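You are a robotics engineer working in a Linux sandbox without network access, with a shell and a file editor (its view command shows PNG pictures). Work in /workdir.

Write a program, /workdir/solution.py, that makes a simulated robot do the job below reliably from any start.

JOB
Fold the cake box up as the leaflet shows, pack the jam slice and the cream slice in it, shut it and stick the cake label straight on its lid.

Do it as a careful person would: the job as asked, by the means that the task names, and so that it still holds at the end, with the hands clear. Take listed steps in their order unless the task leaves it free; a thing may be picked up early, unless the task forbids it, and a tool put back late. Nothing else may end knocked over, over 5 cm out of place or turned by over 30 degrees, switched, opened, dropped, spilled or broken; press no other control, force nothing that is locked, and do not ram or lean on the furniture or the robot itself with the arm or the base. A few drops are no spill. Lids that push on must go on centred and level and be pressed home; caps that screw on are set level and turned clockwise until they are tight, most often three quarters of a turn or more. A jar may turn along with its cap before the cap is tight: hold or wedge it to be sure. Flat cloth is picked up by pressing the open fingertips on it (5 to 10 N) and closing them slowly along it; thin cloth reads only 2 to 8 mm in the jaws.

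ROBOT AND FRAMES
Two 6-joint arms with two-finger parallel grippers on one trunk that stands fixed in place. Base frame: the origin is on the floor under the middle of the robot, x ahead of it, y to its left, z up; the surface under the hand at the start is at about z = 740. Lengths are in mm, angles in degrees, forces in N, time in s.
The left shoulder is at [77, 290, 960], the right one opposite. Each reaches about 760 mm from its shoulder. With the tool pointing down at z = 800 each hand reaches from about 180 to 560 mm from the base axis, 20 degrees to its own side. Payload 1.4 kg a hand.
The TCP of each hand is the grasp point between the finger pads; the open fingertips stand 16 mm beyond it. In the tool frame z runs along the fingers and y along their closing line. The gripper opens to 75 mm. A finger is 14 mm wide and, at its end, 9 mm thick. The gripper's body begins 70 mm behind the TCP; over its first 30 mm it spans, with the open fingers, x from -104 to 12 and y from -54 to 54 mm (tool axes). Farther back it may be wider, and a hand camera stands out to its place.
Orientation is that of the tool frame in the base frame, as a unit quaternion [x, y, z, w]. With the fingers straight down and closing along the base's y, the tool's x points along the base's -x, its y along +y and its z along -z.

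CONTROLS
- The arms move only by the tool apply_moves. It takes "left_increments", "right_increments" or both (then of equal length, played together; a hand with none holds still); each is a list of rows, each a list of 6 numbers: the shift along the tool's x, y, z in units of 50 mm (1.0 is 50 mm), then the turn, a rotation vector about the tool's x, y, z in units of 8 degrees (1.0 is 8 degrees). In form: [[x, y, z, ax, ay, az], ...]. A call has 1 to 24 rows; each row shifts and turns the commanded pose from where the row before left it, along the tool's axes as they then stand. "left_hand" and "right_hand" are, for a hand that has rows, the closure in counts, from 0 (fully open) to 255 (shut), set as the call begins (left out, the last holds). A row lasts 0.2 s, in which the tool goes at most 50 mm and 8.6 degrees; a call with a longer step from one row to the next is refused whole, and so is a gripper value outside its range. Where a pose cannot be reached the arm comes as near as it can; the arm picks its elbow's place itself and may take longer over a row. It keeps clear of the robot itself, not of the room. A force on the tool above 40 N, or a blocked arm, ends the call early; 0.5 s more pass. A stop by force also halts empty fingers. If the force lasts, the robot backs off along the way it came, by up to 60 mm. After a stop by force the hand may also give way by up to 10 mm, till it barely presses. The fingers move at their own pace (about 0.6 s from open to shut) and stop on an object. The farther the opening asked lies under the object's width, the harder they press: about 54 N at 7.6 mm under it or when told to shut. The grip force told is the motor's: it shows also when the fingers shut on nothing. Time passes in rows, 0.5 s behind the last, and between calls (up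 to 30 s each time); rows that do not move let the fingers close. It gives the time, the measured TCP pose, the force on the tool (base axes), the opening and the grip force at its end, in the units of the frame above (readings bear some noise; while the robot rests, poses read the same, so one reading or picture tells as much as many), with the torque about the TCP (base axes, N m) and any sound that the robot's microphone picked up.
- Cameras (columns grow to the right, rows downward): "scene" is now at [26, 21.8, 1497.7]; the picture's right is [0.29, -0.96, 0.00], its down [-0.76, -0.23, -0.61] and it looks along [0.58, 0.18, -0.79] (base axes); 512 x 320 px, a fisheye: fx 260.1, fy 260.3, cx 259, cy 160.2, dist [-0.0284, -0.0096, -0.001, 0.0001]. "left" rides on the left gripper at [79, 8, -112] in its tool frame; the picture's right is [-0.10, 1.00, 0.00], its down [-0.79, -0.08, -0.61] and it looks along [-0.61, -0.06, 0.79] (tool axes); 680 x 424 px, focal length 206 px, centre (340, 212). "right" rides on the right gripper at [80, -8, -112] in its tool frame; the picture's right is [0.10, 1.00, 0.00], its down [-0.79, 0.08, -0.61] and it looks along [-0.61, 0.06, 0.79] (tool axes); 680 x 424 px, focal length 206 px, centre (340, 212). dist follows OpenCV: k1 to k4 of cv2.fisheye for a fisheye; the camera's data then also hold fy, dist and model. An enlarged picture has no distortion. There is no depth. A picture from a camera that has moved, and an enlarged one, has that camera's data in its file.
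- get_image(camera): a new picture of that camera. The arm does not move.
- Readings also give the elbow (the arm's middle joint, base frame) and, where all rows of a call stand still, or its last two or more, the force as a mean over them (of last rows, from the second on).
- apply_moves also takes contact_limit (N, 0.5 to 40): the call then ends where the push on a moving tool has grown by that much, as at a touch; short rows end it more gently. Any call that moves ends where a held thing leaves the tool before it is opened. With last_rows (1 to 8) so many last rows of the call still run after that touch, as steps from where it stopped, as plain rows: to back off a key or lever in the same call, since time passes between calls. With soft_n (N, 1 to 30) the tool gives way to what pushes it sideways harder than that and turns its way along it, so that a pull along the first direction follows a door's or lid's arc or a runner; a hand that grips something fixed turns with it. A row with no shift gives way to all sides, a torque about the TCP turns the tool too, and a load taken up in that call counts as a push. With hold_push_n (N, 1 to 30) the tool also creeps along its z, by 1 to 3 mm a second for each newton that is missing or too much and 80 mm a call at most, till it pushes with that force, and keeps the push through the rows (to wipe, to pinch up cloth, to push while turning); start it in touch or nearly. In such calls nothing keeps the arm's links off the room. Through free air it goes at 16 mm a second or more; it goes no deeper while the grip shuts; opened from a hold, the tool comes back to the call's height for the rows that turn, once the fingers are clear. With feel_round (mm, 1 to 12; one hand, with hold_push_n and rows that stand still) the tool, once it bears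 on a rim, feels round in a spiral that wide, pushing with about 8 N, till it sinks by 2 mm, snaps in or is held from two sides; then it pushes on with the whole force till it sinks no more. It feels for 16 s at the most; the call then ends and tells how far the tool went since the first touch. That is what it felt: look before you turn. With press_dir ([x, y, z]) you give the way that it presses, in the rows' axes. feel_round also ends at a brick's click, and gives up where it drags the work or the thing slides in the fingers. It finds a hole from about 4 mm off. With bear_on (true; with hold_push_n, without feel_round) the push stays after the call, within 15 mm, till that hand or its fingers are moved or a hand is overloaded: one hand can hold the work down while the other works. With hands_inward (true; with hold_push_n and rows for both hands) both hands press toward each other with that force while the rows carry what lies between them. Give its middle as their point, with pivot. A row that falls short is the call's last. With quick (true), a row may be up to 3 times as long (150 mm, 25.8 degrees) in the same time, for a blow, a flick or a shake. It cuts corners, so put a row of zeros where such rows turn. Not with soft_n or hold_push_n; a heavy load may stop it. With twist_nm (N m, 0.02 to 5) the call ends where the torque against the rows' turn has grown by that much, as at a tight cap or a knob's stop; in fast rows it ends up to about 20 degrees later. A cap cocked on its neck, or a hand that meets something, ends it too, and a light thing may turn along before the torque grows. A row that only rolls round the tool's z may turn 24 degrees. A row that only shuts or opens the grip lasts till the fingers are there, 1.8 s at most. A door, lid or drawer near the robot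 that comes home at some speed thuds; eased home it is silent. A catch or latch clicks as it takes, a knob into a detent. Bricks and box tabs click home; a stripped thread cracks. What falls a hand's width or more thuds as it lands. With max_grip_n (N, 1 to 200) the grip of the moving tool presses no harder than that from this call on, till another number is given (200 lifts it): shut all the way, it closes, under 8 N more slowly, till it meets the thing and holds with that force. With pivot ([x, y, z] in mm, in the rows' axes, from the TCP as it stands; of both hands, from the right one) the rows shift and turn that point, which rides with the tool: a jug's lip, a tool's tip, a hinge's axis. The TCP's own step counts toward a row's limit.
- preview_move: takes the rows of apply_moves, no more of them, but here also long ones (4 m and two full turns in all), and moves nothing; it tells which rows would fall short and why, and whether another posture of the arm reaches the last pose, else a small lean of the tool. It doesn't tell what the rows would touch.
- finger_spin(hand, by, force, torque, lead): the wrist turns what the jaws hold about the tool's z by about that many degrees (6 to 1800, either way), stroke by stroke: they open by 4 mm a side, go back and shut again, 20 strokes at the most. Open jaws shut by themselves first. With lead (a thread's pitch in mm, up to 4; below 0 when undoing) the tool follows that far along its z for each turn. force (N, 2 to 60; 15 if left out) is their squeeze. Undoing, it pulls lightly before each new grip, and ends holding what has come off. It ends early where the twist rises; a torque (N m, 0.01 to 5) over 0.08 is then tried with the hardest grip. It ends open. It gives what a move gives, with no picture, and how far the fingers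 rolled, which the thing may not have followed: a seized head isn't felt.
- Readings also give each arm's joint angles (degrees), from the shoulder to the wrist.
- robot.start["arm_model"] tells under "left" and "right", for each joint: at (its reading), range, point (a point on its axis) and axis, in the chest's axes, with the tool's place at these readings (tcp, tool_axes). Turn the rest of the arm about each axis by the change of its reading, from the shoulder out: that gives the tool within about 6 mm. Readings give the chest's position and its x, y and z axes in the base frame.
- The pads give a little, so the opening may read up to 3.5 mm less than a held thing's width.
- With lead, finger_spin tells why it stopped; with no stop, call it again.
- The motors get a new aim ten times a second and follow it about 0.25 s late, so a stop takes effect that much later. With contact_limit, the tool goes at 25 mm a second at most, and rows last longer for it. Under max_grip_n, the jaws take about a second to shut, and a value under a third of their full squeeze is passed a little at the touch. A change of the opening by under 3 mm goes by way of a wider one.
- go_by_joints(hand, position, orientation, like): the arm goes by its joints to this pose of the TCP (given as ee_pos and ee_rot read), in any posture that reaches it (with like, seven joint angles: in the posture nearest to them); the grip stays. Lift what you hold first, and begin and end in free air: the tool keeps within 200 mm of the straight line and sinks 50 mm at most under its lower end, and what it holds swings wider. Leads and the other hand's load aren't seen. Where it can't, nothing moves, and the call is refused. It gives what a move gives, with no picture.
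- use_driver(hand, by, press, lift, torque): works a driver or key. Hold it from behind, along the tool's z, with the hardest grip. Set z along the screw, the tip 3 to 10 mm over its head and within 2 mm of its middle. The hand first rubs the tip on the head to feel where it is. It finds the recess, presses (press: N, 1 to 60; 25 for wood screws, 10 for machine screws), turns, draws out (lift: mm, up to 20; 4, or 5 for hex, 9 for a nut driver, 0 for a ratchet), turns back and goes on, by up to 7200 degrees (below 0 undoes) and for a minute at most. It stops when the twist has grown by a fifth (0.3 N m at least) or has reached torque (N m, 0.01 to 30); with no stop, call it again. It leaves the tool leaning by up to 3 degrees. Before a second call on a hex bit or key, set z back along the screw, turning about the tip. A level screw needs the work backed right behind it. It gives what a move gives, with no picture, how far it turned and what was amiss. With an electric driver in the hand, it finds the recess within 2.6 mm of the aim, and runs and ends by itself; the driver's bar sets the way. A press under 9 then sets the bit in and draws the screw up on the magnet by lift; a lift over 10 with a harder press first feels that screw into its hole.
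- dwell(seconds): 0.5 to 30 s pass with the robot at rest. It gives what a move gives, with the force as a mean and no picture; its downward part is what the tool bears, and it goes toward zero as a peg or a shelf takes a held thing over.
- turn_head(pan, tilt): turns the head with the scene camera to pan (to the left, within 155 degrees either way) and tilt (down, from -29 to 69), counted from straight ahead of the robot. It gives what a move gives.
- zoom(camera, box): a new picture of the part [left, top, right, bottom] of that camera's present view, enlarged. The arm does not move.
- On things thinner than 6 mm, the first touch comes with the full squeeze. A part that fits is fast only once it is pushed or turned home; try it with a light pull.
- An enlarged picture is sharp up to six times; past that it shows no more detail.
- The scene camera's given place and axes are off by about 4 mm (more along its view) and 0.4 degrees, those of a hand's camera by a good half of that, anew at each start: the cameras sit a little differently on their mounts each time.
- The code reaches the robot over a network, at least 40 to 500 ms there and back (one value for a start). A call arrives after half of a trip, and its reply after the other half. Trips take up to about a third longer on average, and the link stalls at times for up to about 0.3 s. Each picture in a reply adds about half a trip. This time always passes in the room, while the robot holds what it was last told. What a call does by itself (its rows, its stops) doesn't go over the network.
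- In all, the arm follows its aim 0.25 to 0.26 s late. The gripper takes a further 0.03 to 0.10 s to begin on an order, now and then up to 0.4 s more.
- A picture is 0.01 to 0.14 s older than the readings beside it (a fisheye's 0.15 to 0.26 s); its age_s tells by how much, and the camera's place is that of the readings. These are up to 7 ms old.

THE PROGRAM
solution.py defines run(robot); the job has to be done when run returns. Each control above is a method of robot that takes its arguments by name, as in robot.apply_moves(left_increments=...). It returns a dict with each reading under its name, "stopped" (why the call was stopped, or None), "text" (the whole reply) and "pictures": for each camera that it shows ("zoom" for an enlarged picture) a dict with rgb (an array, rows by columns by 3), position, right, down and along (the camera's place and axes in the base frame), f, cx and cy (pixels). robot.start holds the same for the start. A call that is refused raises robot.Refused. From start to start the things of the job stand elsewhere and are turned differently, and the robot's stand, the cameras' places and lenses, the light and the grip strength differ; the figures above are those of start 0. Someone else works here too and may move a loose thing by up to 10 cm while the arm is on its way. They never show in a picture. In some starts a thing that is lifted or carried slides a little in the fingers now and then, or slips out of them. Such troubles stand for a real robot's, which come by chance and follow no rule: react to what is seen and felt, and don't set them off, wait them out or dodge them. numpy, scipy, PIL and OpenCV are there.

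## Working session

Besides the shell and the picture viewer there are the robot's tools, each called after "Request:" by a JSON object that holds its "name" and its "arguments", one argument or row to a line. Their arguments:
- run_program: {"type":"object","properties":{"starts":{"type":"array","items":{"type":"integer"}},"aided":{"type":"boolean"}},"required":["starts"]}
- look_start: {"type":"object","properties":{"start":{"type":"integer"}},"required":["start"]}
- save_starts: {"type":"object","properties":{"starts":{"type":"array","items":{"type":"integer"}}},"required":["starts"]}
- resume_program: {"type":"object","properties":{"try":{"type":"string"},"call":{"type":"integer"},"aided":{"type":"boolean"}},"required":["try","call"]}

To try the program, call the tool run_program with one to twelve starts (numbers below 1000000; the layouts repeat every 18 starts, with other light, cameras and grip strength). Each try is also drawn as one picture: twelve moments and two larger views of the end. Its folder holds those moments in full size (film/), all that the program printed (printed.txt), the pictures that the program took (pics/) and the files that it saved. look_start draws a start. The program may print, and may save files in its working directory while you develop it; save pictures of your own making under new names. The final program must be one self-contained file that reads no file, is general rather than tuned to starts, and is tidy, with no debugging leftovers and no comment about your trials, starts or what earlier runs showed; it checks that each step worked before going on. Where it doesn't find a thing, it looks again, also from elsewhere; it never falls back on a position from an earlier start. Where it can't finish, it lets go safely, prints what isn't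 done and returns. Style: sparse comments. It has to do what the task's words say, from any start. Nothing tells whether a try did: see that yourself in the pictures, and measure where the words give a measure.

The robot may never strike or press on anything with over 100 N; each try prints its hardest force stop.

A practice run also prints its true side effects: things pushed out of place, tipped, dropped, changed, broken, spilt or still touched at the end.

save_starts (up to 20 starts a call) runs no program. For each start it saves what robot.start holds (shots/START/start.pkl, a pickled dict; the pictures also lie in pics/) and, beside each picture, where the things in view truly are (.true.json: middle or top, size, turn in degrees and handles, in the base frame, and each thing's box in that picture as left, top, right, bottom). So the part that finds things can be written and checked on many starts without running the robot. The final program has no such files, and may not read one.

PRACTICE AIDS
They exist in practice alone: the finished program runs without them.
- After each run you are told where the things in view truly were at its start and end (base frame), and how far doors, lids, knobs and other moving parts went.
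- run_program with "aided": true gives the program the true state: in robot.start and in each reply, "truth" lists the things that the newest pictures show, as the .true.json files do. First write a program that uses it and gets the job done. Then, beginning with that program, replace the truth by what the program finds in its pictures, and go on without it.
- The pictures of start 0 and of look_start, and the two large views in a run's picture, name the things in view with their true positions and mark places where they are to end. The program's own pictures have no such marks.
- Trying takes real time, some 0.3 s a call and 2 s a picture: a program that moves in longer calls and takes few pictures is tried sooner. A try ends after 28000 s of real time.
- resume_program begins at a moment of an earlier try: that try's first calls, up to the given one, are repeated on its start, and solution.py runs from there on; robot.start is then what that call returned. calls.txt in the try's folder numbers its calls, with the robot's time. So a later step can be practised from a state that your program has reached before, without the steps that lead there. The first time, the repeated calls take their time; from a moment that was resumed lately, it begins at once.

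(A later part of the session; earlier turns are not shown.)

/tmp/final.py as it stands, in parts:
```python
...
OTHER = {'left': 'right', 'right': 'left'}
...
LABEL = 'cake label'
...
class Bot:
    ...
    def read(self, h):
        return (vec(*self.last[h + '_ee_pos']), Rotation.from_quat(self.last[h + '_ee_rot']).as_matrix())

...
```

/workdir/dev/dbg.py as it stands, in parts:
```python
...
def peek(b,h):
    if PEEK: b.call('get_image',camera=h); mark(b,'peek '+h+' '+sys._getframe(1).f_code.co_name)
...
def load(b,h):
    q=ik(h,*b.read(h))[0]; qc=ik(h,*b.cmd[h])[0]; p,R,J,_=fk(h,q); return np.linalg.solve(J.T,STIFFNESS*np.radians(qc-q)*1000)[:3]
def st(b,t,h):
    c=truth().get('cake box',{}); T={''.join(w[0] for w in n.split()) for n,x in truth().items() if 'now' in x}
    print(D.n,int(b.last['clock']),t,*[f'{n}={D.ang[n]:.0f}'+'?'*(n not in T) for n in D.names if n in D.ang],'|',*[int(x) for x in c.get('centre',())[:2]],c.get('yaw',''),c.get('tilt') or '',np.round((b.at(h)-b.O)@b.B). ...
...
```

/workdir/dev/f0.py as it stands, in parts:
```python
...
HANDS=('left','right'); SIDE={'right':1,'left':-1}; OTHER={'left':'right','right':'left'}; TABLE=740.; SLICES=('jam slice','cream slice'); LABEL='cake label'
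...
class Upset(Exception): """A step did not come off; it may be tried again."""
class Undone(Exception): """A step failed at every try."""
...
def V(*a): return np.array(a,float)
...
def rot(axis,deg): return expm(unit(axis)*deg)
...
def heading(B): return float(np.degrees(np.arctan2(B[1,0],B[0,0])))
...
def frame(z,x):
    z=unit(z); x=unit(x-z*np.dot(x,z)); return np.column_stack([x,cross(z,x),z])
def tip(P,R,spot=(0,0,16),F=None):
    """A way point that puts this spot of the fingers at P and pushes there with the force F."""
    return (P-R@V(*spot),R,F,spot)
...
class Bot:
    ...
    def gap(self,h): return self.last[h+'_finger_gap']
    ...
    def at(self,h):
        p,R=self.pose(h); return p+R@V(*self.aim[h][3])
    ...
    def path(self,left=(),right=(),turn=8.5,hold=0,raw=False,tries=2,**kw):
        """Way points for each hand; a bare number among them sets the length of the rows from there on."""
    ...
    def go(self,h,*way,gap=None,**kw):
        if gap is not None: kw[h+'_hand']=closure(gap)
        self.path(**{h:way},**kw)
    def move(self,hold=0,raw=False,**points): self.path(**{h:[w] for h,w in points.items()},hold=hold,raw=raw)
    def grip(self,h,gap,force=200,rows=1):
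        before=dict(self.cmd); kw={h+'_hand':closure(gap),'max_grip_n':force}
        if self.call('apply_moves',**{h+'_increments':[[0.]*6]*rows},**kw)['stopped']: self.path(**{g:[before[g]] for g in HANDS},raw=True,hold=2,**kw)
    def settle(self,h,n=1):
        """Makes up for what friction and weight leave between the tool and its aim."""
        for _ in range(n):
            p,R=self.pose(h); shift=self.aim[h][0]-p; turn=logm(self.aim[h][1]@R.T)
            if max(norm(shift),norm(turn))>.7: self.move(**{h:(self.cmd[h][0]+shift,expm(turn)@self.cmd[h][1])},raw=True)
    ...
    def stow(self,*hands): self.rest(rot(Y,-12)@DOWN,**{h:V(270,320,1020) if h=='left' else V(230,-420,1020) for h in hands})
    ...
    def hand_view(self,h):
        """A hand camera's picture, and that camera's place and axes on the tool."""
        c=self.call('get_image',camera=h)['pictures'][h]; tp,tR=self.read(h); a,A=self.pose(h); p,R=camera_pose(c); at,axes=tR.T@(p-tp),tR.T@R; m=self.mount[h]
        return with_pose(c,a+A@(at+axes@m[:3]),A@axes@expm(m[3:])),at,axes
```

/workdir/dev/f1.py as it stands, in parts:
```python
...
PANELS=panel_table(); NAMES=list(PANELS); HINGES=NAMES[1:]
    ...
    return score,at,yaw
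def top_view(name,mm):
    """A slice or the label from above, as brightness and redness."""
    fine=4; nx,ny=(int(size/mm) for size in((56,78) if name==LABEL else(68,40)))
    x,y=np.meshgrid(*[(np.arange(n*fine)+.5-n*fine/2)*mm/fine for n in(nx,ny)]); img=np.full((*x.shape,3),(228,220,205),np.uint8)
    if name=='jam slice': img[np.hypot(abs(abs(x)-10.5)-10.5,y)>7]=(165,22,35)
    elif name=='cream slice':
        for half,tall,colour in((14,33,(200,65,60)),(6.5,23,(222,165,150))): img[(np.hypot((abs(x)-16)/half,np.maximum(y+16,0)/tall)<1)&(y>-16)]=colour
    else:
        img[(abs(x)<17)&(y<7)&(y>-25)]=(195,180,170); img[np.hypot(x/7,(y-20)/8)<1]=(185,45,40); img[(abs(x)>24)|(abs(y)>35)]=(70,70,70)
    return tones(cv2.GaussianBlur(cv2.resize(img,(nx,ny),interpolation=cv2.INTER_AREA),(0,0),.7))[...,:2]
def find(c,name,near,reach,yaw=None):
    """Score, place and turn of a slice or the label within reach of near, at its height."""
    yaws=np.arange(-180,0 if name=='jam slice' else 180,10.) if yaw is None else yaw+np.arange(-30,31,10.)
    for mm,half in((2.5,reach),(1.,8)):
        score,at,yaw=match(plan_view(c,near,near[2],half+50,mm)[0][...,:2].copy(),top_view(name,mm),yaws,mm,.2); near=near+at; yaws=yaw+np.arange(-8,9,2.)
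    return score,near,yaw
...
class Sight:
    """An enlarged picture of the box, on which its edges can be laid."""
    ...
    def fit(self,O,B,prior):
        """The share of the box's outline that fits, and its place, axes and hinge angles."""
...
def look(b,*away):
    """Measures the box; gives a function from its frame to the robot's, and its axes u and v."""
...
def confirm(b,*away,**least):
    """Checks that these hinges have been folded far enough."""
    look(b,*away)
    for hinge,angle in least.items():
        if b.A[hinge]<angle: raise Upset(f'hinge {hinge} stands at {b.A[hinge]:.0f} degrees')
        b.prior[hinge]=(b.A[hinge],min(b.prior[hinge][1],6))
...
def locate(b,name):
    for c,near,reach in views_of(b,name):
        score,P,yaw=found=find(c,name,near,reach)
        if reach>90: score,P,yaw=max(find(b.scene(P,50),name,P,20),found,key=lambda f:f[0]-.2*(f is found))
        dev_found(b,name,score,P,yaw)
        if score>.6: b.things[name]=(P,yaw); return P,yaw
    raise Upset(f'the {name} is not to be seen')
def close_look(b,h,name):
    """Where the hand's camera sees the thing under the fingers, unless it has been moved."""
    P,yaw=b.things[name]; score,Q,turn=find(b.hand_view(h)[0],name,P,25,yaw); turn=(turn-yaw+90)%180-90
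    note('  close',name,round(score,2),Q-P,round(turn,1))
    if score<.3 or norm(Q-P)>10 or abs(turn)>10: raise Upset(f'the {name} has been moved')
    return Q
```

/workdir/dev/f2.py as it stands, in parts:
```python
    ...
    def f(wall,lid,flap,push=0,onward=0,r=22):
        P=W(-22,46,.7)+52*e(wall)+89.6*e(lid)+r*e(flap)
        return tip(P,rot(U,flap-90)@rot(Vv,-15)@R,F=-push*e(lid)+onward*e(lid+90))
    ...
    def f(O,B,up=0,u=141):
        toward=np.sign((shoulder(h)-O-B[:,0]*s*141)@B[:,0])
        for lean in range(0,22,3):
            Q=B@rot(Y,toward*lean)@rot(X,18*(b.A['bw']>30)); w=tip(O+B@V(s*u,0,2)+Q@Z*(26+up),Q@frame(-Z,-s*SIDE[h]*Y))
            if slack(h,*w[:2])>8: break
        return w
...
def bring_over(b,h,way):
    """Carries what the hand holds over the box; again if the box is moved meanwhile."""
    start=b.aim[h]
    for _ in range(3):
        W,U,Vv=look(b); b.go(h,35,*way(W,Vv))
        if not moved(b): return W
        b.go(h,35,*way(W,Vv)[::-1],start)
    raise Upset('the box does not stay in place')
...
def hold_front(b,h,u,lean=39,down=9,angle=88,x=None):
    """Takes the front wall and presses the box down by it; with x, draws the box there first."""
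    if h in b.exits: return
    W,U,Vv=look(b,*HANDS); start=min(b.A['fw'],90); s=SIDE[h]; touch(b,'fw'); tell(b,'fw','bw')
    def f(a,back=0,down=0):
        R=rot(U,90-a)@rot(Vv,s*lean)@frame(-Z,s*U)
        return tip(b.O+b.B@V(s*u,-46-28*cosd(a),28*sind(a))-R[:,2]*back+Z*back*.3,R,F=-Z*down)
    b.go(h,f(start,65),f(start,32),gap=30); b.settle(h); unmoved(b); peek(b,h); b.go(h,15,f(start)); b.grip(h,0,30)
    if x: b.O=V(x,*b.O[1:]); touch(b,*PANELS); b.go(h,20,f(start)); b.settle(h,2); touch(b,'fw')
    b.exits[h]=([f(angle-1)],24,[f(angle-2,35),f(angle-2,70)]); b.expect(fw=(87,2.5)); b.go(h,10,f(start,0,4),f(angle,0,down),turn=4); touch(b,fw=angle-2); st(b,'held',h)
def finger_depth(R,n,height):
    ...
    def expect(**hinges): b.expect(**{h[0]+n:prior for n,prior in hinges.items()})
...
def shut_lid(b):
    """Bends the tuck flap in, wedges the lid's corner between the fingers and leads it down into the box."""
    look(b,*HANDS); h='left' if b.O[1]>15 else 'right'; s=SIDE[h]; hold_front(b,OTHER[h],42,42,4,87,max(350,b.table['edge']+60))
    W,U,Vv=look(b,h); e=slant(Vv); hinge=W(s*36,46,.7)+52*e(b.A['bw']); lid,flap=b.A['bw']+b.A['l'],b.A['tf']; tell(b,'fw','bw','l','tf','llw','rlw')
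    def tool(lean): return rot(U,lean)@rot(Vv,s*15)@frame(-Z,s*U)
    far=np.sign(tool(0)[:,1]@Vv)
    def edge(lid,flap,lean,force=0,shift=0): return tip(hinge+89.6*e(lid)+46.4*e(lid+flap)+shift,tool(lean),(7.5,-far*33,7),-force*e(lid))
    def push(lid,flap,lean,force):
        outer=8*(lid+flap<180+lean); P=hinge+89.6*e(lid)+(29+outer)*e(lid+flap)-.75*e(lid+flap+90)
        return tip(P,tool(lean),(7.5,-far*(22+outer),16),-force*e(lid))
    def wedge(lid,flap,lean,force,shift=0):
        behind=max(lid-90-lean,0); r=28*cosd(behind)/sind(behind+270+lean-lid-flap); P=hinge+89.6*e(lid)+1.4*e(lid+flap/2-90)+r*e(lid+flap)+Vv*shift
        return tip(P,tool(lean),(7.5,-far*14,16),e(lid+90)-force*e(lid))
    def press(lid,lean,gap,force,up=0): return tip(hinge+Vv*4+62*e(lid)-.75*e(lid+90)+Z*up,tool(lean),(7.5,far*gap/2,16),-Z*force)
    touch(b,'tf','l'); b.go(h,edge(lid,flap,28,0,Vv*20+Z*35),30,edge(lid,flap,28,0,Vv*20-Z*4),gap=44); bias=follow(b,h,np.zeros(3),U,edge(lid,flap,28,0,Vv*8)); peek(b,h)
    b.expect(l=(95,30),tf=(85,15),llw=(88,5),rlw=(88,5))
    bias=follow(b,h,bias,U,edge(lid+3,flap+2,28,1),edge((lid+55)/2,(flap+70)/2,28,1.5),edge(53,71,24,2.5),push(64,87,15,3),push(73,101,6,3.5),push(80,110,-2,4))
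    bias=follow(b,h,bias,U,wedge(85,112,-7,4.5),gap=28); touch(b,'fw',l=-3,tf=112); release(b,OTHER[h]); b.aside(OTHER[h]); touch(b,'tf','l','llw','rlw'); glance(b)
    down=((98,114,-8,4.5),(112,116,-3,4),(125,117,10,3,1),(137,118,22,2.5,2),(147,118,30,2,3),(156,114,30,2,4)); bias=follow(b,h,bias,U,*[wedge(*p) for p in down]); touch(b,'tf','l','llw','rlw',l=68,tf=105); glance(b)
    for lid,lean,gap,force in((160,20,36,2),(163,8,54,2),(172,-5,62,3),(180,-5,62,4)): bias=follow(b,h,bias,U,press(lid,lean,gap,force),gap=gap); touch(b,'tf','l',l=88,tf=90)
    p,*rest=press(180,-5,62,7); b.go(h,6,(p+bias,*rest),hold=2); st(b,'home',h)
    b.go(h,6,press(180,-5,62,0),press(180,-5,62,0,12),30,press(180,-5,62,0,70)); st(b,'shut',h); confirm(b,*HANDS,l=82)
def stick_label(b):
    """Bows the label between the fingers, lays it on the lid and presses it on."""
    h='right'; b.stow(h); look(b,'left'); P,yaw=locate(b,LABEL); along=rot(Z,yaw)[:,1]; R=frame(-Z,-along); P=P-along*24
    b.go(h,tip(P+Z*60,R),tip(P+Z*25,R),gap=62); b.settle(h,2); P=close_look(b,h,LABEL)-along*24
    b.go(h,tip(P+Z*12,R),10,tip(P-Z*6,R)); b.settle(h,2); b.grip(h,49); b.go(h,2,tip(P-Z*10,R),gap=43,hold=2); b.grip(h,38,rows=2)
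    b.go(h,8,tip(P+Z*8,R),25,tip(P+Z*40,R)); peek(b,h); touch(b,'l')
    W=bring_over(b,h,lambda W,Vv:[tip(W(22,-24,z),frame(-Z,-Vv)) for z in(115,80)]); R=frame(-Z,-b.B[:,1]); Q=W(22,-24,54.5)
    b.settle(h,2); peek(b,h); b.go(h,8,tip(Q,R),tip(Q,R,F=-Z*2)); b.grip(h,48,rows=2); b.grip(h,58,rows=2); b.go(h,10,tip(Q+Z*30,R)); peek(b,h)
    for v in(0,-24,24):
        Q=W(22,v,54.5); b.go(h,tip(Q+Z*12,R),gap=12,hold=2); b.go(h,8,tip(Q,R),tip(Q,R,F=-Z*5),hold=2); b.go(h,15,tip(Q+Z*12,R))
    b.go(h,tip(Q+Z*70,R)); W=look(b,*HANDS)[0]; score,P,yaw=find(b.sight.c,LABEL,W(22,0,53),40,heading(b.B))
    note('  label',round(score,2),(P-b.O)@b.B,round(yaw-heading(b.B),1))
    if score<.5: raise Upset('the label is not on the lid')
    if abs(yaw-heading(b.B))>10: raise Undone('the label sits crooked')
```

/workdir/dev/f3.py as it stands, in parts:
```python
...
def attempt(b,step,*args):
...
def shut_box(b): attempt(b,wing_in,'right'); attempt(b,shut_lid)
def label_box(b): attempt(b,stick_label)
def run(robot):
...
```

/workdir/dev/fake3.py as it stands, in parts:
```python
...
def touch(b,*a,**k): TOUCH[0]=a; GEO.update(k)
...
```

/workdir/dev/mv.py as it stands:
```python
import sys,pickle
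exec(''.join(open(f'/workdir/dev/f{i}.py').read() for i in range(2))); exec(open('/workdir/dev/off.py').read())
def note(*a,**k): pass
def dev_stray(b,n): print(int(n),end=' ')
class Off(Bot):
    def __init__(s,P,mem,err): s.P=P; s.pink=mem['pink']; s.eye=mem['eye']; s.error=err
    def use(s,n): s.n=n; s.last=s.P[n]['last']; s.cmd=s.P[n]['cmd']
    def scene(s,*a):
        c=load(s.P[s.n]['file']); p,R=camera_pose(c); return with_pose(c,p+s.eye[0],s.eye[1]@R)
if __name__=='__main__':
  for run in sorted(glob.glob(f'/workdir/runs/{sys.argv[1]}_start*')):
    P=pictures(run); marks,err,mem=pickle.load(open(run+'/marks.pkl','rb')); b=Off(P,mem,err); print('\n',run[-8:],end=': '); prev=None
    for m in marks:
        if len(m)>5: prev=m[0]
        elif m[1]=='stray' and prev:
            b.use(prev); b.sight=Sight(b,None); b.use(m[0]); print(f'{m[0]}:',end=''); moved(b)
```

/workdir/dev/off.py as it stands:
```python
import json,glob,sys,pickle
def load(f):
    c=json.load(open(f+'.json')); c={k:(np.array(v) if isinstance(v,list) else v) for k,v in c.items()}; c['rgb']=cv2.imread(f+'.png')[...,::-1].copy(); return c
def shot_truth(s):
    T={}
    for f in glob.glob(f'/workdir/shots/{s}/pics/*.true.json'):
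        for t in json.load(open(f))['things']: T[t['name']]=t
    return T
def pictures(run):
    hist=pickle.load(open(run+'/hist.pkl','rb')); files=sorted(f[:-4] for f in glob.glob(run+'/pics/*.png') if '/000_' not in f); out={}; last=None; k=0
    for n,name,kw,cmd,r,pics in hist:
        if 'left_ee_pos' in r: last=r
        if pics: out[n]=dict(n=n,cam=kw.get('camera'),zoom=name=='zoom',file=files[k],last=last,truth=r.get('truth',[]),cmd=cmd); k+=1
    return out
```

```bash
cd /workdir; sed -n '/== wing_in right/,/== stick/p' runs/084_start10/log.txt | cut -c1-150; sed -n '/== wing_in right/,/== stick/p' runs/084_start5/log.txt | cut -c1-150 | head -12
```

```text
== wing_in right
407 LOOK q0.96 [ 0.1 -0.8] 0.5  tf44-4 rlw99-7
== shut_lid
409 LOOK q0.96 [ 0.  -0.8] 0.5  tf44-4 rlw99-7
412 STRAY 0
418 652 held fw=88 bw=86 | 359 45 -87.0 3 [ 38 -42  34] [ 0 -2 -7]
419 LOOK q0.85 [ 0.  -0.4] 0.3 tilt3 l-64+8 tf44-7 rlw99+7
423 659 [-1.  7.] fw=88 bw=86 l=-64 tf=44 llw=90 rlw=99 | 359 45 -87.0 3 [-38 154 140] [1 1 3]
427 663 [8. 4.] fw=88 bw=85 l=-63 tf=45 llw=90 rlw=99 | 359 45 -87.0 3 [-38 137 145] [5 9 2]
431 667 [10.  9.] fw=88 bw=85 l=-63 tf=45 llw=90 rlw=99 | 358 45 -87.0 3 [-39 111 161] [1 1 1]
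434 670 [13. 14.] fw=88 bw=85 l=-63 tf=45 llw=90 rlw=99 | 358 45 -87.0 3 [-42  78 164] [2 2 2]
437 673 [15. 10.] fw=88 bw=85 l=-63 tf=45 llw=90 rlw=99 | 358 45 -87.0 2 [-41  56 152] [3 5 2]
441 676 [12. 14.] fw=88 bw=85 l=-63 tf=45 llw=90 rlw=99 | 358 45 -87.0 2 [-42  38 141] [3 5 3]
444 679 [ 7. 11.] fw=88 bw=85 l=-63 tf=45 llw=90 rlw=99? | 358 45 -87.0 2 [-39  37 136] [1 3 1]
445 680 [ 7. 11.] fw=88 bw=85 l=-63 tf=45 llw=90 rlw=99? | 358 45 -87.0 2 [-42  28 134] [3 5 2]
453 690 [ 0. 14.] fw=88 bw=85 l=-62 tf=44 llw=90 rlw=99 | 356 44 -87.0  [-42  13 127] [-3 -6  0]
455 691 [-2. 11.] fw=88 bw=85 l=-62 tf=44 llw=90 rlw=99 | 356 44 -87.0  [-39  -4 117] [-2 -2  0]
458 694 [-0.  5.] fw=88 bw=85 l=-62 tf=44? llw=90 rlw=99 | 356 44 -87.0  [-39 -15 104] [2 3 0]
460 696 [-2.  6.] fw=88 bw=85 l=-62 tf=44? llw=90 rlw=99? | 356 44 -87.0  [-39 -21  87] [-3 -4  1]
463 699 [1. 3.] fw=88 bw=85 l=-62 tf=44? llw=90 rlw=99? | 356 44 -87.0  [-40 -27  76] [1 1 0]
465 700 [-2.  0.] fw=88 bw=85 l=-62 tf=44? llw=90 rlw=99? | 356 44 -87.0  [-38 -29  66] [ 0 -1 -2]
469 703 [6. 8.] fw=88 bw=85 l=-62 tf=44? llw=90 rlw=99? | 356 44 -87.0  [-41  -5  73] [-1  1  2]
472 706 [4. 4.] fw=88 bw=85 l=-62 tf=44? llw=90 rlw=99? | 356 44 -87.0  [-40  -6  71] [-2 -2 -1]
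474 708 [5. 6.] fw=88 bw=85 l=-62 tf=44? llw=90 rlw=99? | 356 44 -87.0  [-39  -8  61] [3 6 1]
476 710 [6. 8.] fw=88 bw=85 l=-62? tf=44? llw=90 rlw=99? | 356 44 -87.0  [-40  -9  52] [-1  1  0]
477 711 home fw=88 bw=85 l=-62? tf=44? llw=90 rlw=99? | 356 44 -87.0  [-45 -13  46] [-2 -2  0]
478 713 shut fw=88 bw=85 l=-62 tf=44? llw=90 rlw=99? | 356 44 -87.0  [-38  -9 118] [2 2 3]
482 LOOK q0.74 [ 0.6 -0.1] 0.5  l-62+132 tf44+46 rlw99-9 llw90-6
482 UPSET shut_lid hinge l stands at 70 degrees
== shut_lid
485 STRAY 0
491 730 held fw=90 bw=85 | 362 50 -87.0 5 [ 40 -39  34] [ 0 -4 -7]
492 LOOK q0.86 [-0.9 -0.7] -0.3 tilt5 fw90-15 l-62+14 tf44-11 rlw99-12
495 736 [0. 4.] fw=90 bw=85 l=-61 tf=44 llw=90 rlw=99 | 362 50 -87.0 5 [-37 145 151] [1 2 2]
496 738 [-0.  4.] fw=90 bw=85 l=-60 tf=48 llw=90 rlw=99 | 362 50 -87.0 5 [-37 130 155] [-3 -7 -1]
497 739 [-0.  4.] fw=90 bw=85 l=-54 tf=67 llw=90 rlw=99 | 362 50 -87.0 5 [-37 105 163] [-1 -4  0]
501 743 [10.  6.] fw=89 bw=85 l=-42 tf=84 llw=90 rlw=99 | 362 50 -87.0 4 [-37  76 164] [3 6 1]
505 746 [6. 8.] fw=86 bw=85 l=-24 tf=93 llw=90 rlw=99 | 361 51 -87.0  [-37  57 150] [3 4 2]
508 749 [7. 5.] fw=85 bw=85 l=-15 tf=102 llw=90 rlw=99 | 361 51 -87.0  [-35  39 143] [ 0  2 -1]
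512 752 [0. 9.] fw=85 bw=85 l=-9 tf=115 llw=90 rlw=99 | 361 51 -87.0  [-36  37 134] [ 0 -1  0]
516 756 [11.  6.] fw=85 bw=86 l=2 tf=110 llw=90 rlw=98 | 361 51 -87.0  [-37  28 134] [ 0  2 -2]
525 766 [ 3. 12.] fw=84 bw=86 l=13 tf=118 llw=90 rlw=98 | 361 52 -87.0  [-38  13 126] [1 1 1]
527 768 [-1.  8.] fw=84 bw=86 l=28 tf=113 llw=90 rlw=98 | 361 52 -87.0  [-39  -2 117] [ 1 -1  0]
531 772 [3. 5.] fw=84 bw=86 l=42 tf=110 llw=90 rlw=98 | 365 52 -88.0  [-39 -12 103] [3 3 0]
534 775 [-3.  4.] fw=84 bw=86 l=56 tf=102 llw=90 rlw=98 | 370 53 -90.0  [-40 -20  88] [-1 -3  1]
536 776 [-3.  2.] fw=84 bw=86 l=64 tf=99 llw=90 rlw=98 | 370 53 -90.0  [-41 -26  75] [ 1 -2  0]
540 780 [-9. -2.] fw=84 bw=86 l=72 tf=93 llw=90 rlw=98 | 373 51 -90.0  [-38 -27  66] [ 0 -3  0]
545 784 [3. 5.] fw=84 bw=86 l=78 tf=92 llw=90 rlw=98 | 371 51 -88.0  [-40  -5  73] [3 2 1]
548 786 [-4.  1.] fw=84 bw=86 l=79 tf=92 llw=90 rlw=98 | 368 52 -87.0  [-39  -5  70] [ 0 -2  0]
549 788 [-4.  1.] fw=84 bw=86 l=86 tf=89 llw=90 rlw=98 | 366 51 -86.0  [-39  -7  62] [ 2  1 -1]
550 789 [-4.  2.] fw=84 bw=86 l=96 tf=83 llw=90 rlw=98 | 365 52 -86.0  [-40  -8  52] [ 0 -2 -2]
551 790 home fw=84 bw=86 l=97 tf=82 llw=90 rlw=98 | 365 52 -86.0  [-38 -10  50] [ 1  2 -3]
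552 792 shut fw=84 bw=86 l=95 tf=83 llw=90 rlw=98? | 365 52 -86.0  [-38  -8 120] [3 5 3]
554 LOOK q0.95 [-0.6 -0.4] 0.2  tf83+14 rlw98-10
== stick_label
== wing_in right
391 LOOK q0.88 [-1.6  0.4] 0.0  tf46-4 rlw98+9 lwt90+4
== shut_lid
393 LOOK q0.88 [-1.6  0.4] 0.1  tf46-4 rlw98+9 lwt90+4
396 STRAY 0
402 668 held fw=88 bw=86 | 355 -6 -83.0 1 [-40 -44  30] [-2 -3 -4]
403 LOOK q0.79 [-0.6 -0.1] 0.3 tilt1 tf46-6 rlw98+10 llw99+5
408 676 [0. 8.] fw=87 bw=86 l=-62 tf=46 llw=99? rlw=98 | 355 -6 -83.0 1 [ 39 154 139] [ 2 -5  1]
409 677 [1. 8.] fw=87 bw=86 l=-60 tf=51 llw=99 rlw=98 | 355 -6 -83.0 1 [ 39 138 143] [ 2 -7 -1]
413 682 [8. 8.] fw=87 bw=86 l=-48 tf=61 llw=99 rlw=98 | 355 -6 -83.0 1 [ 40 110 159] [-1  1  1]
417 686 [ 9. 14.] fw=87 bw=86 l=-35 tf=81 llw=99 rlw=98 | 355 -6 -83.0  [ 39  75 162] [ 1 -2  2]
420 689 [14.  9.] fw=86 bw=86 l=-22 tf=90 llw=99 rlw=98 | 355 -6 -83.0  [ 38  55 151] [0 1 0]
```

```bash
cd /workdir; python3 - <<'EOF'
import pickle,numpy as np
for run,ns in(('084_start10',(409,414,415,416,417,418,419,492)),('084_start5',(393,403))):
    H=pickle.load(open(f'runs/{run}/hist.pkl','rb'))
    for n,name,kw,cmd,r,pics in H:
        if n in ns:
            T={''.join(w[0] for w in t['name'].replace('cake box ','').split()):t for t in r.get('truth',[])}
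            print(n,name[:6],T.get('cb',{}).get('tilt'),*[f"{k}:{T[k]['centre']}/{T[k].get('now','')}" for k in('cb','fw','bw','low','row','tf') if k in T])
EOF
```

```text
409 zoom 0 cb:[366.0, 38.0, 741.0]/ fw:[319.0, 36.0, 767.0]/87.3 low:[361.0, 124.0, 767.0]/89.4 row:[371.0, -47.0, 767.0]/89.4
414 apply_ 0 cb:[371.0, 45.0, 741.0]/ fw:[324.0, 43.0, 767.0]/88.1 bw:[419.0, 48.0, 767.0]/85.5 row:[376.0, -40.0, 767.0]/89.4
415 apply_ 1 cb:[362.0, 47.0, 742.0]/ fw:[315.0, 44.0, 767.0]/88.1 bw:[410.0, 49.0, 769.0]/85.5 row:[367.0, -39.0, 768.0]/89.4
416 apply_ 1 cb:[361.0, 46.0, 742.0]/ fw:[314.0, 43.0, 767.0]/88.0 bw:[409.0, 49.0, 769.0]/85.5 row:[366.0, -40.0, 768.0]/89.4
417 apply_ 1 cb:[359.0, 45.0, 742.0]/ fw:[312.0, 42.0, 767.0]/88.0 bw:[406.0, 48.0, 769.0]/85.5 row:[363.0, -41.0, 768.0]/89.4
418 apply_ 3 cb:[359.0, 45.0, 743.0]/ fw:[311.0, 42.0, 766.0]/88.0 bw:[406.0, 48.0, 771.0]/85.5 row:[363.0, -41.0, 769.0]/89.4
419 zoom 3 cb:[359.0, 45.0, 743.0]/ fw:[311.0, 42.0, 766.0]/88.0 bw:[406.0, 48.0, 771.0]/85.5 row:[363.0, -41.0, 769.0]/89.4
492 zoom 5 cb:[362.0, 50.0, 745.0]/ fw:[314.0, 48.0, 766.0]/90.2 bw:[407.0, 53.0, 775.0]/85.4 row:[364.0, -36.0, 771.0]/89.5
393 zoom 0 cb:[382.0, -2.0, 741.0]/ low:[372.0, 84.0, 767.0]/89.4 row:[393.0, -87.0, 767.0]/89.5
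403 zoom 1 cb:[355.0, -6.0, 742.0]/ fw:[308.0, -11.0, 767.0]/87.5 bw:[402.0, 0.0, 769.0]/86.2 low:[344.0, 80.0, 768.0]/89.4
```

```bash
cd /workdir; cat > dev/sh.py <<'EOF'
import sys; sys.argv=['x']; __name__='m'
exec(open('/workdir/dev/mv.py').read())
for run in('084_start10','084_start5','084_start6'):
    run='/workdir/runs/'+run; P=pictures(run); marks,err,mem=pickle.load(open(run+'/marks.pkl','rb')); b=Off(P,mem,err)
    for m in marks:
        if len(m)>5 and m[2]['l'][0]>60 and m[2]['l'][1]>20:
            n=max(k for k in P if k<=m[0] and P[k]['zoom']); b.use(n); s=Sight(b,None); T={''.join(w[0] for w in t['name'].replace('cake box ','').split()):t.get('now') for t in P[n]['truth']}
            for pr in({},dict(l=(95,70),tf=(80,18))):
                q,O,B,A=s.fit(m[3],m[4],{**m[2],**pr}); print(run[-8:],n,round(q,2),round(A['l']),round(A['tf']),round(A['bw']),T.get('l'),T.get('tf'))
EOF
OMP_NUM_THREADS=1 python3 dev/sh.py
```

```text
_start10 482 0.74 70 92 85 None None
_start10 482 0.96 -60 41 86 None None
_start10 554 0.95 97 97 85 95.1 83.4
_start10 554 0.95 97 78 85 95.1 83.4
4_start5 466 0.92 96 78 85 None None
4_start5 466 0.92 96 78 85 None None
4_start6 515 0.95 90 75 84 None None
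4_start6 515 0.95 90 75 84 None None
```

```bash
cd /workdir; python3 - <<'EOF'
import sys; sys.path.insert(0,'/workdir/dev'); from ed import Ed
with Ed('f0.py') as e:
    e.sub("    def grip(self,h,gap",'''    def nudge(self,h,shift,step,**kw): self.go(h,step,(self.cmd[h][0]+shift,self.cmd[h][1]),raw=True,**kw)
    def grip(self,h,gap''')
with Ed('f1.py') as e:
    e.sub("def top_view(name,mm):","def top_view(name,mm,ground):")
    e.sub("img[(abs(x)>24)|(abs(y)>35)]=(70,70,70)","img[(abs(x)>24)|(abs(y)>35)]=ground")
    e.sub("def find(c,name,near,reach,yaw=None):","def find(c,name,near,reach,yaw=None,ground=(70,70,70)):")
    e.sub("top_view(name,mm),yaws","top_view(name,mm,ground),yaws")
with Ed('f2.py') as e:
    e.sub("b.exits[h]=([f(angle-1)],24,[f(angle-2,35),f(angle-2,70)]); b.expect(fw=(87,2.5))","b.exits[h]=([f(87)],24,[f(86,35),f(86,70)]); b.expect(fw=(87,2.5))")
    e.sub("if x: b.O=V(x,*b.O[1:]); touch(b,*PANELS); b.go(h,20,f(start)); b.settle(h,2)","if x: b.O=V(x,*b.O[1:]); start=angle; touch(b,*PANELS); b.go(h,20,f(start)); b.settle(h,2)")
    e.sub("hold_front(b,OTHER[h],42,42,4,87,","hold_front(b,OTHER[h],42,42,4,90,")
    e.sub("(7.5,-far*33,7),-force*e(lid))","(7.5,-far*34,3),-force*e(lid))")
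    e.sub("b.expect(l=(95,30),tf=(85,15),","b.expect(l=(95,70),tf=(80,18),")
    e.sub("edge(lid+3,flap+2,28,1),","edge(lid+1,flap+7,28,1,-Z*3),")
    e.sub("st(b,'shut',h); confirm(b,*HANDS,l=82)","st(b,'shut',h)\n    look(b,*HANDS); b.prior.update(l=(b.A['l'],10),tf=(b.A['tf'],10)); confirm(b,l=82)")
    e.cut("def stick_label(b):",None,'''def take_label(b,h):
    """Bows the label up between the fingers, so that they keep off its glue."""
    b.stow(h); look(b,OTHER[h]); P,yaw=locate(b,LABEL); along=rot(Z,yaw)[:,1]; R=frame(-Z,-along); P=P-along*26
    b.go(h,tip(P+Z*60,R),tip(P+Z*25,R),gap=62); b.settle(h,2); P=close_look(b,h,LABEL)-along*26; b.go(h,tip(P+Z*12,R),8,tip(P+Z*5,R)); b.settle(h,2)
    def depth(): return P[2]-b.at(h)[2]
    for _ in range(5):
        if depth()<3.2: b.nudge(h,-Z*min(4-depth(),6),4)
    '# sinking while the jaws close makes the label bow upward'
    b.grip(h,50); b.exits[h]=((25,tip(P+Z*40,R),8,tip(P,R)),58,[tip(P+Z*60,R)])
    for k in range(4):
        b.nudge(h,-Z*3-along*(k>0),1.2,gap=44,hold=1); note('  sunk',round(depth(),1),b.gap(h),b.last[h+'_gripper_force'])
        if b.gap(h)<45.5 and depth()>6.5: break
    b.grip(h,38.5,rows=2); b.go(h,8,tip(P+Z*8,R),20,tip(P+Z*40,R)); score=find(b.hand_view(h)[0],LABEL,P+along*26,25,yaw)[0]; note('  left behind',round(score,2))
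    if score>.6: del b.exits[h]; raise Upset('the label has stayed on the feeder')
def on_lid(b,c):
    score,P,yaw=find(c,LABEL,b.O+b.B@V(22,0,54),40,heading(b.B),(210,130,145)); note('  label',round(score,2),(P-b.O)@b.B,round(yaw-heading(b.B),1))
    return (P,yaw) if score>.5 else None
def lay_label(b):
    h='right'; take_label(b,h); touch(b,'l'); W=bring_over(b,h,lambda W,Vv:[tip(W(22,-26,z),frame(-Z,-Vv)) for z in(115,80)])
    U,Vv=b.B.T[:2]; R=frame(-Z,-Vv); Q=W(22,-26,54.5); b.settle(h,2); peek(b,h); b.go(h,8,tip(Q,R),tip(Q,R,F=-Z*2)); del b.exits[h]; b.grip(h,48,rows=2); b.grip(h,58,rows=2)
    for _ in range(3):
        b.go(h,10,tip(Q+Z*30,R),hold=1)
        if on_lid(b,b.hand_view(h)[0]): return
        '# it may cling to a finger: wipe its far end on to the lid'
        b.go(h,10,tip(Q+Z*2,R),*[tip(Q,rot(U,-lean)@R,(-7.5,0,16)) for lean in(10,32)],hold=2)
    raise Upset('the label is not on the lid')
def press_label(b):
    h='right'; look(b,*HANDS); found=on_lid(b,b.sight.c)
    if not found: raise Upset('the label is not on the lid')
    P,yaw=found; along=rot(Z,yaw)[:,1]; R=frame(-Z,-along); touch(b,'l'); b.go(h,tip(P+Z*50,R),gap=12)
    for v in(0,-24,24):
        Q=P+along*v; b.go(h,tip(Q+Z*12,R),hold=1); b.go(h,8,tip(Q,R),tip(Q,R,F=-Z*5),hold=2); b.go(h,15,tip(Q+Z*12,R))
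    b.go(h,tip(Q+Z*70,R)); confirm(b,*HANDS,l=82); found=on_lid(b,b.sight.c)
    if not found: raise Upset('the label is not on the lid')
    if abs(found[1]-heading(b.B))>10: raise Undone('the label sits crooked')
''')
with Ed('f3.py') as e:
    e.sub("def label_box(b): attempt(b,stick_label)","def label_box(b): attempt(b,lay_label); attempt(b,press_label)")
EOF
cat > dev/lf.py <<'EOF'
import sys; sys.argv=['x']; __name__='m'
exec(open('/workdir/dev/mv.py').read())
for run in('084_start10','084_start5','084_start6'):
    run='/workdir/runs/'+run; P=pictures(run); marks,err,mem=pickle.load(open(run+'/marks.pkl','rb')); b=Off(P,mem,err)
    for m in marks:
        if len(m)>5 and m[8]['l']>80:
            n=max(k for k in P if k<=m[0] and P[k]['zoom']); b.use(n); c=b.scene(); O,B=m[6:8]
            print(run[-8:],n,*[np.round(find(c,LABEL,O+B@V(22,0,54),40,heading(B),g)[0],2) for g in((70,70,70),(210,130,145),(190,125,135),(170,110,120))])
for run,ns in(('086_start6',0),('086_start1',0),('086_start9',0),('085_start4',0)):
    run='/workdir/runs/'+run; P=pictures(run); marks,err,mem=pickle.load(open(run+'/marks.pkl','rb')); b=Off(P,mem,err); b.mount=mem['mount']; L=mem['things'][LABEL]; L=[m for m in marks if m[1]=='found cake label']
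    out=[]
    for n in P:
        if n>L[0][0] and P[n]['cam']=='right':
            b.use(n); b.call=lambda *a,**k:dict(pictures=dict(right=load(P[n]['file']))); t=[t for t in P[n]['truth'] if t['name']==LABEL]
            if not out: home=mem['d'][0]+mem['d'][1]@(V(*t[0]['centre'])-mem['d'][2]); yaw=t[0]['yaw']
            s=find(b.hand_view('right')[0],LABEL,home,25,yaw)[0]
            out.append(f"{s:.2f}@{t[0]['centre'][2]-815:.0f}" if t else f'{s:.2f}@?') if b.gap('right')<45 or not out else 0
    print(*out)
EOF
OMP_NUM_THREADS=1 python3 dev/lf.py
```

```text
_start10 554 0.37 0.17 0.17 0.27
_start10 556 0.37 0.17 0.18 0.28
_start10 568 0.37 0.17 0.17 0.28
_start10 588 0.65 0.75 0.75 0.75
4_start5 466 0.38 0.18 0.17 0.27
4_start5 468 0.38 0.17 0.17 0.27
4_start5 481 0.38 0.17 0.17 0.27
4_start5 501 0.67 0.76 0.76 0.76
4_start6 515 0.29 0.3 0.3 0.27
4_start6 517 0.29 0.3 0.3 0.27
4_start6 530 0.29 0.3 0.3 0.27
4_start6 551 0.37 0.27 0.27 0.27
4_start6 553 0.37 0.27 0.27 0.27
4_start6 567 0.37 0.27 0.27 0.27
0.80@0 0.18@64 0.36@49 0.24@51 0.20@57 0.18@57 0.37@50 0.22@61 0.18@55 0.14@59 0.29@50 0.28@55 0.23@57 0.17@57 0.22@-35
0.81@0 0.18@53 0.39@20
0.77@0 0.18@60 0.23@54 0.44@27
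0.81@0 0.20@47 0.19@41 0.24@56 0.19@70 0.20@29 0.15@27 0.22@27 0.75@1 0.72@0 0.70@0 0.65@0 0.68@0 0.74@0 0.68@0
```

```bash
cd /workdir; python3 dev/mk.py dev; sed -n 1,40p dev/fake3.py | cut -c1-200 | grep -n "still_there\|stick_label\|def find\|def " | head -30
```

```text
13:    def __init__(s):
15:    def rep(s):
19:    def apply_moves(s,**kw):
34:    def __getattr__(s,n): return lambda **k:s.rep()
35:def dev_plan(b,T,kw):
37:    def put(k,*v): W[k]=min(W.get(k,(99,)),v)
```

```bash
cd /workdir; sed -n 41,90p dev/fake3.py | cut -c1-260
```

```text
        for f in np.arange(1,n+1)/n:
            S={}; q={}
            for h in HANDS:
                q[h],e=ik(h,cur[h][0]*(1-f)+nx[h][0]*f,expm(logm(nx[h][1]@cur[h][1].T)*f)@cur[h][1]); S[h]=a=spheres(h,q[h],gap[h])
                if e>.5: put('P '+h+' reach',-round(e),k)
                m=len(WR)+len(BODY); z=a[:m,2]-a[:m,3]-742
                if z.min()<4: put('P '+h+' table',round(z.min()),k,part(z.argmin()))
                d=deck(a)
                if d[0]<4: put('P '+h+' deck',round(d[0]),k,d[1])
                l=TRUTH['cake label']; Bf=rot(Z,l['yaw']); c=np.abs((a[:,:3]-V(*l['centre'][:2],777)-Bf@V(0,49,0))@Bf)-(60,59,38); d=np.linalg.norm(np.maximum(c,0),axis=1)-a[:,3]
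                if d.min()<6 and 'label' not in STEP[0]: put('P '+h+' feeder',round(d.min()),k,part(d.argmin()))
            if b.O is not None:
                for h in T:
                    for nm,v in card_hits(*fk(h,q[h])[:2],gap[h],b.O,b.B,GEO).items():
                        if nm not in TOUCH[0]: put(h[0]+'>'+nm,*v,k)
            d=clear(*S.values())
            if d[0]<6: put('P arms',round(d[0]),k,*d[1:])
        cur=nx
    warn(W)
def warn(W):
    if not W: return
    f=sys._getframe(); ls=[]
    while f:
        if f.f_code.co_filename=='<string>': ls.append((f.f_code.co_name,f.f_lineno))
        f=f.f_back
    ls=[l for l in ls[::-1] if l[0] not in('run','attempt','fold_box','pack_slices','shut_box','label_box','path','move','call','go','grip','pin','release','within_reach','against','follow','rest','aside','stow')] or[('',0)]
    D=ALL.setdefault(STEP[0],{})
    for k,v in W.items():
        if k not in D or v[0]<D[k][0]: D[k]=(*v,f'{ls[-1][0]}:{ls[-1][1]-N01}')
N01=sum(len(open(f'/workdir/dev/f{i}.py').readlines()) for i in range(2))
def note(*a,**k):
    if a[0]=='==': STEP[0]=' '.join(map(str,(len(ALL),*a[1:]))); ALL[STEP[0]]={}
def touch(b,*a,**k): TOUCH[0]=a; GEO.update(k)
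def dev_lean(b,h,lean):
    if lean: warn({h+' LEAN':(-lean,)})
def dev_upset(b,step,e): print('UPSET',step.__name__,e)
st=peek=tell=glance=dev_call=unmoved=still_there=lambda *a,**k:None
moved=lambda b:False
def look(b,*away):
    b.aside(*away); b.A={n:GEO.get(n,0) for n in HINGES}; O,B=b.O,b.B; b.sight=type('S',(),{'c':None})
    return (lambda *p:O+B@V(*p)),*B.T[:2]
def confirm(b,*away,**k): look(b,*away)
def find(c,name,near,reach,yaw): return 1,near,yaw
def locate(b,name): b.stow('right' if name==LABEL else 'left'); return b.things[name]
def calibrate(b):
    t=TRUTH['cake box']; b.stow(*HANDS); b.O=V(*t['centre'][:2],740); b.B=rot(Z,t['yaw']); b.table=dict(edge=EDGE,foot=EDGE+(368 if shot==7 else 395),wall={0:552,4:592,7:476,14:532,16:624}.get(shot,500))
    for n in(*SLICES,LABEL): b.things[n]=(V(*TRUTH[n]['centre'][:2],767 if n in SLICES else 815),TRUTH[n]['yaw'])
Bot.settle=lambda *a,**k:None
Bot.pose=lambda s,h:s.aim[h][:2]
F=Fake(); run(F)
```

```bash
cd /workdir; python3 - <<'EOF'
import sys; sys.path.insert(0,'/workdir/dev'); from ed import Ed
with Ed('fake3.py') as e:
    e.sub("unmoved=still_there=lambda *a,**k:None","unmoved=lambda *a,**k:None\nclose_look=lambda b,h,n:b.things[n][0]\nBot.hand_view=lambda s,h:(None,)")
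    e.sub("def find(c,name,near,reach,yaw): return 1,near,yaw","def find(c,name,near,reach,yaw,g=None): return (1 if g else 0),near,yaw")
EOF
OMP_NUM_THREADS=1 python3 dev/fake3.py 9 'shut|label' 2>&1 | tail -20 | cut -c1-400
```

```text
Traceback (most recent call last):
  File "/workdir/dev/fake3.py", line 92, in <module>
    F=Fake(); run(F)
              ~~~^^^
  File "<string>", line 871, in run
  File "<string>", line 867, in label_box
  File "<string>", line 840, in attempt
  File "<string>", line 810, in lay_label
  File "<string>", line 802, in take_label
KeyError: 'right_gripper_force'
```

```bash
cd /workdir; sed -i "s/,b.gap(h),b.last\[h+'_gripper_force'\])/,b.gap(h))/" dev/f2.py; OMP_NUM_THREADS=1 python3 dev/fake3.py 9 'shut|label' 2>&1 | tail -8 | cut -c1-400; python3 dev/mk.py dev
```

```text
dry run done 1799 rows
```

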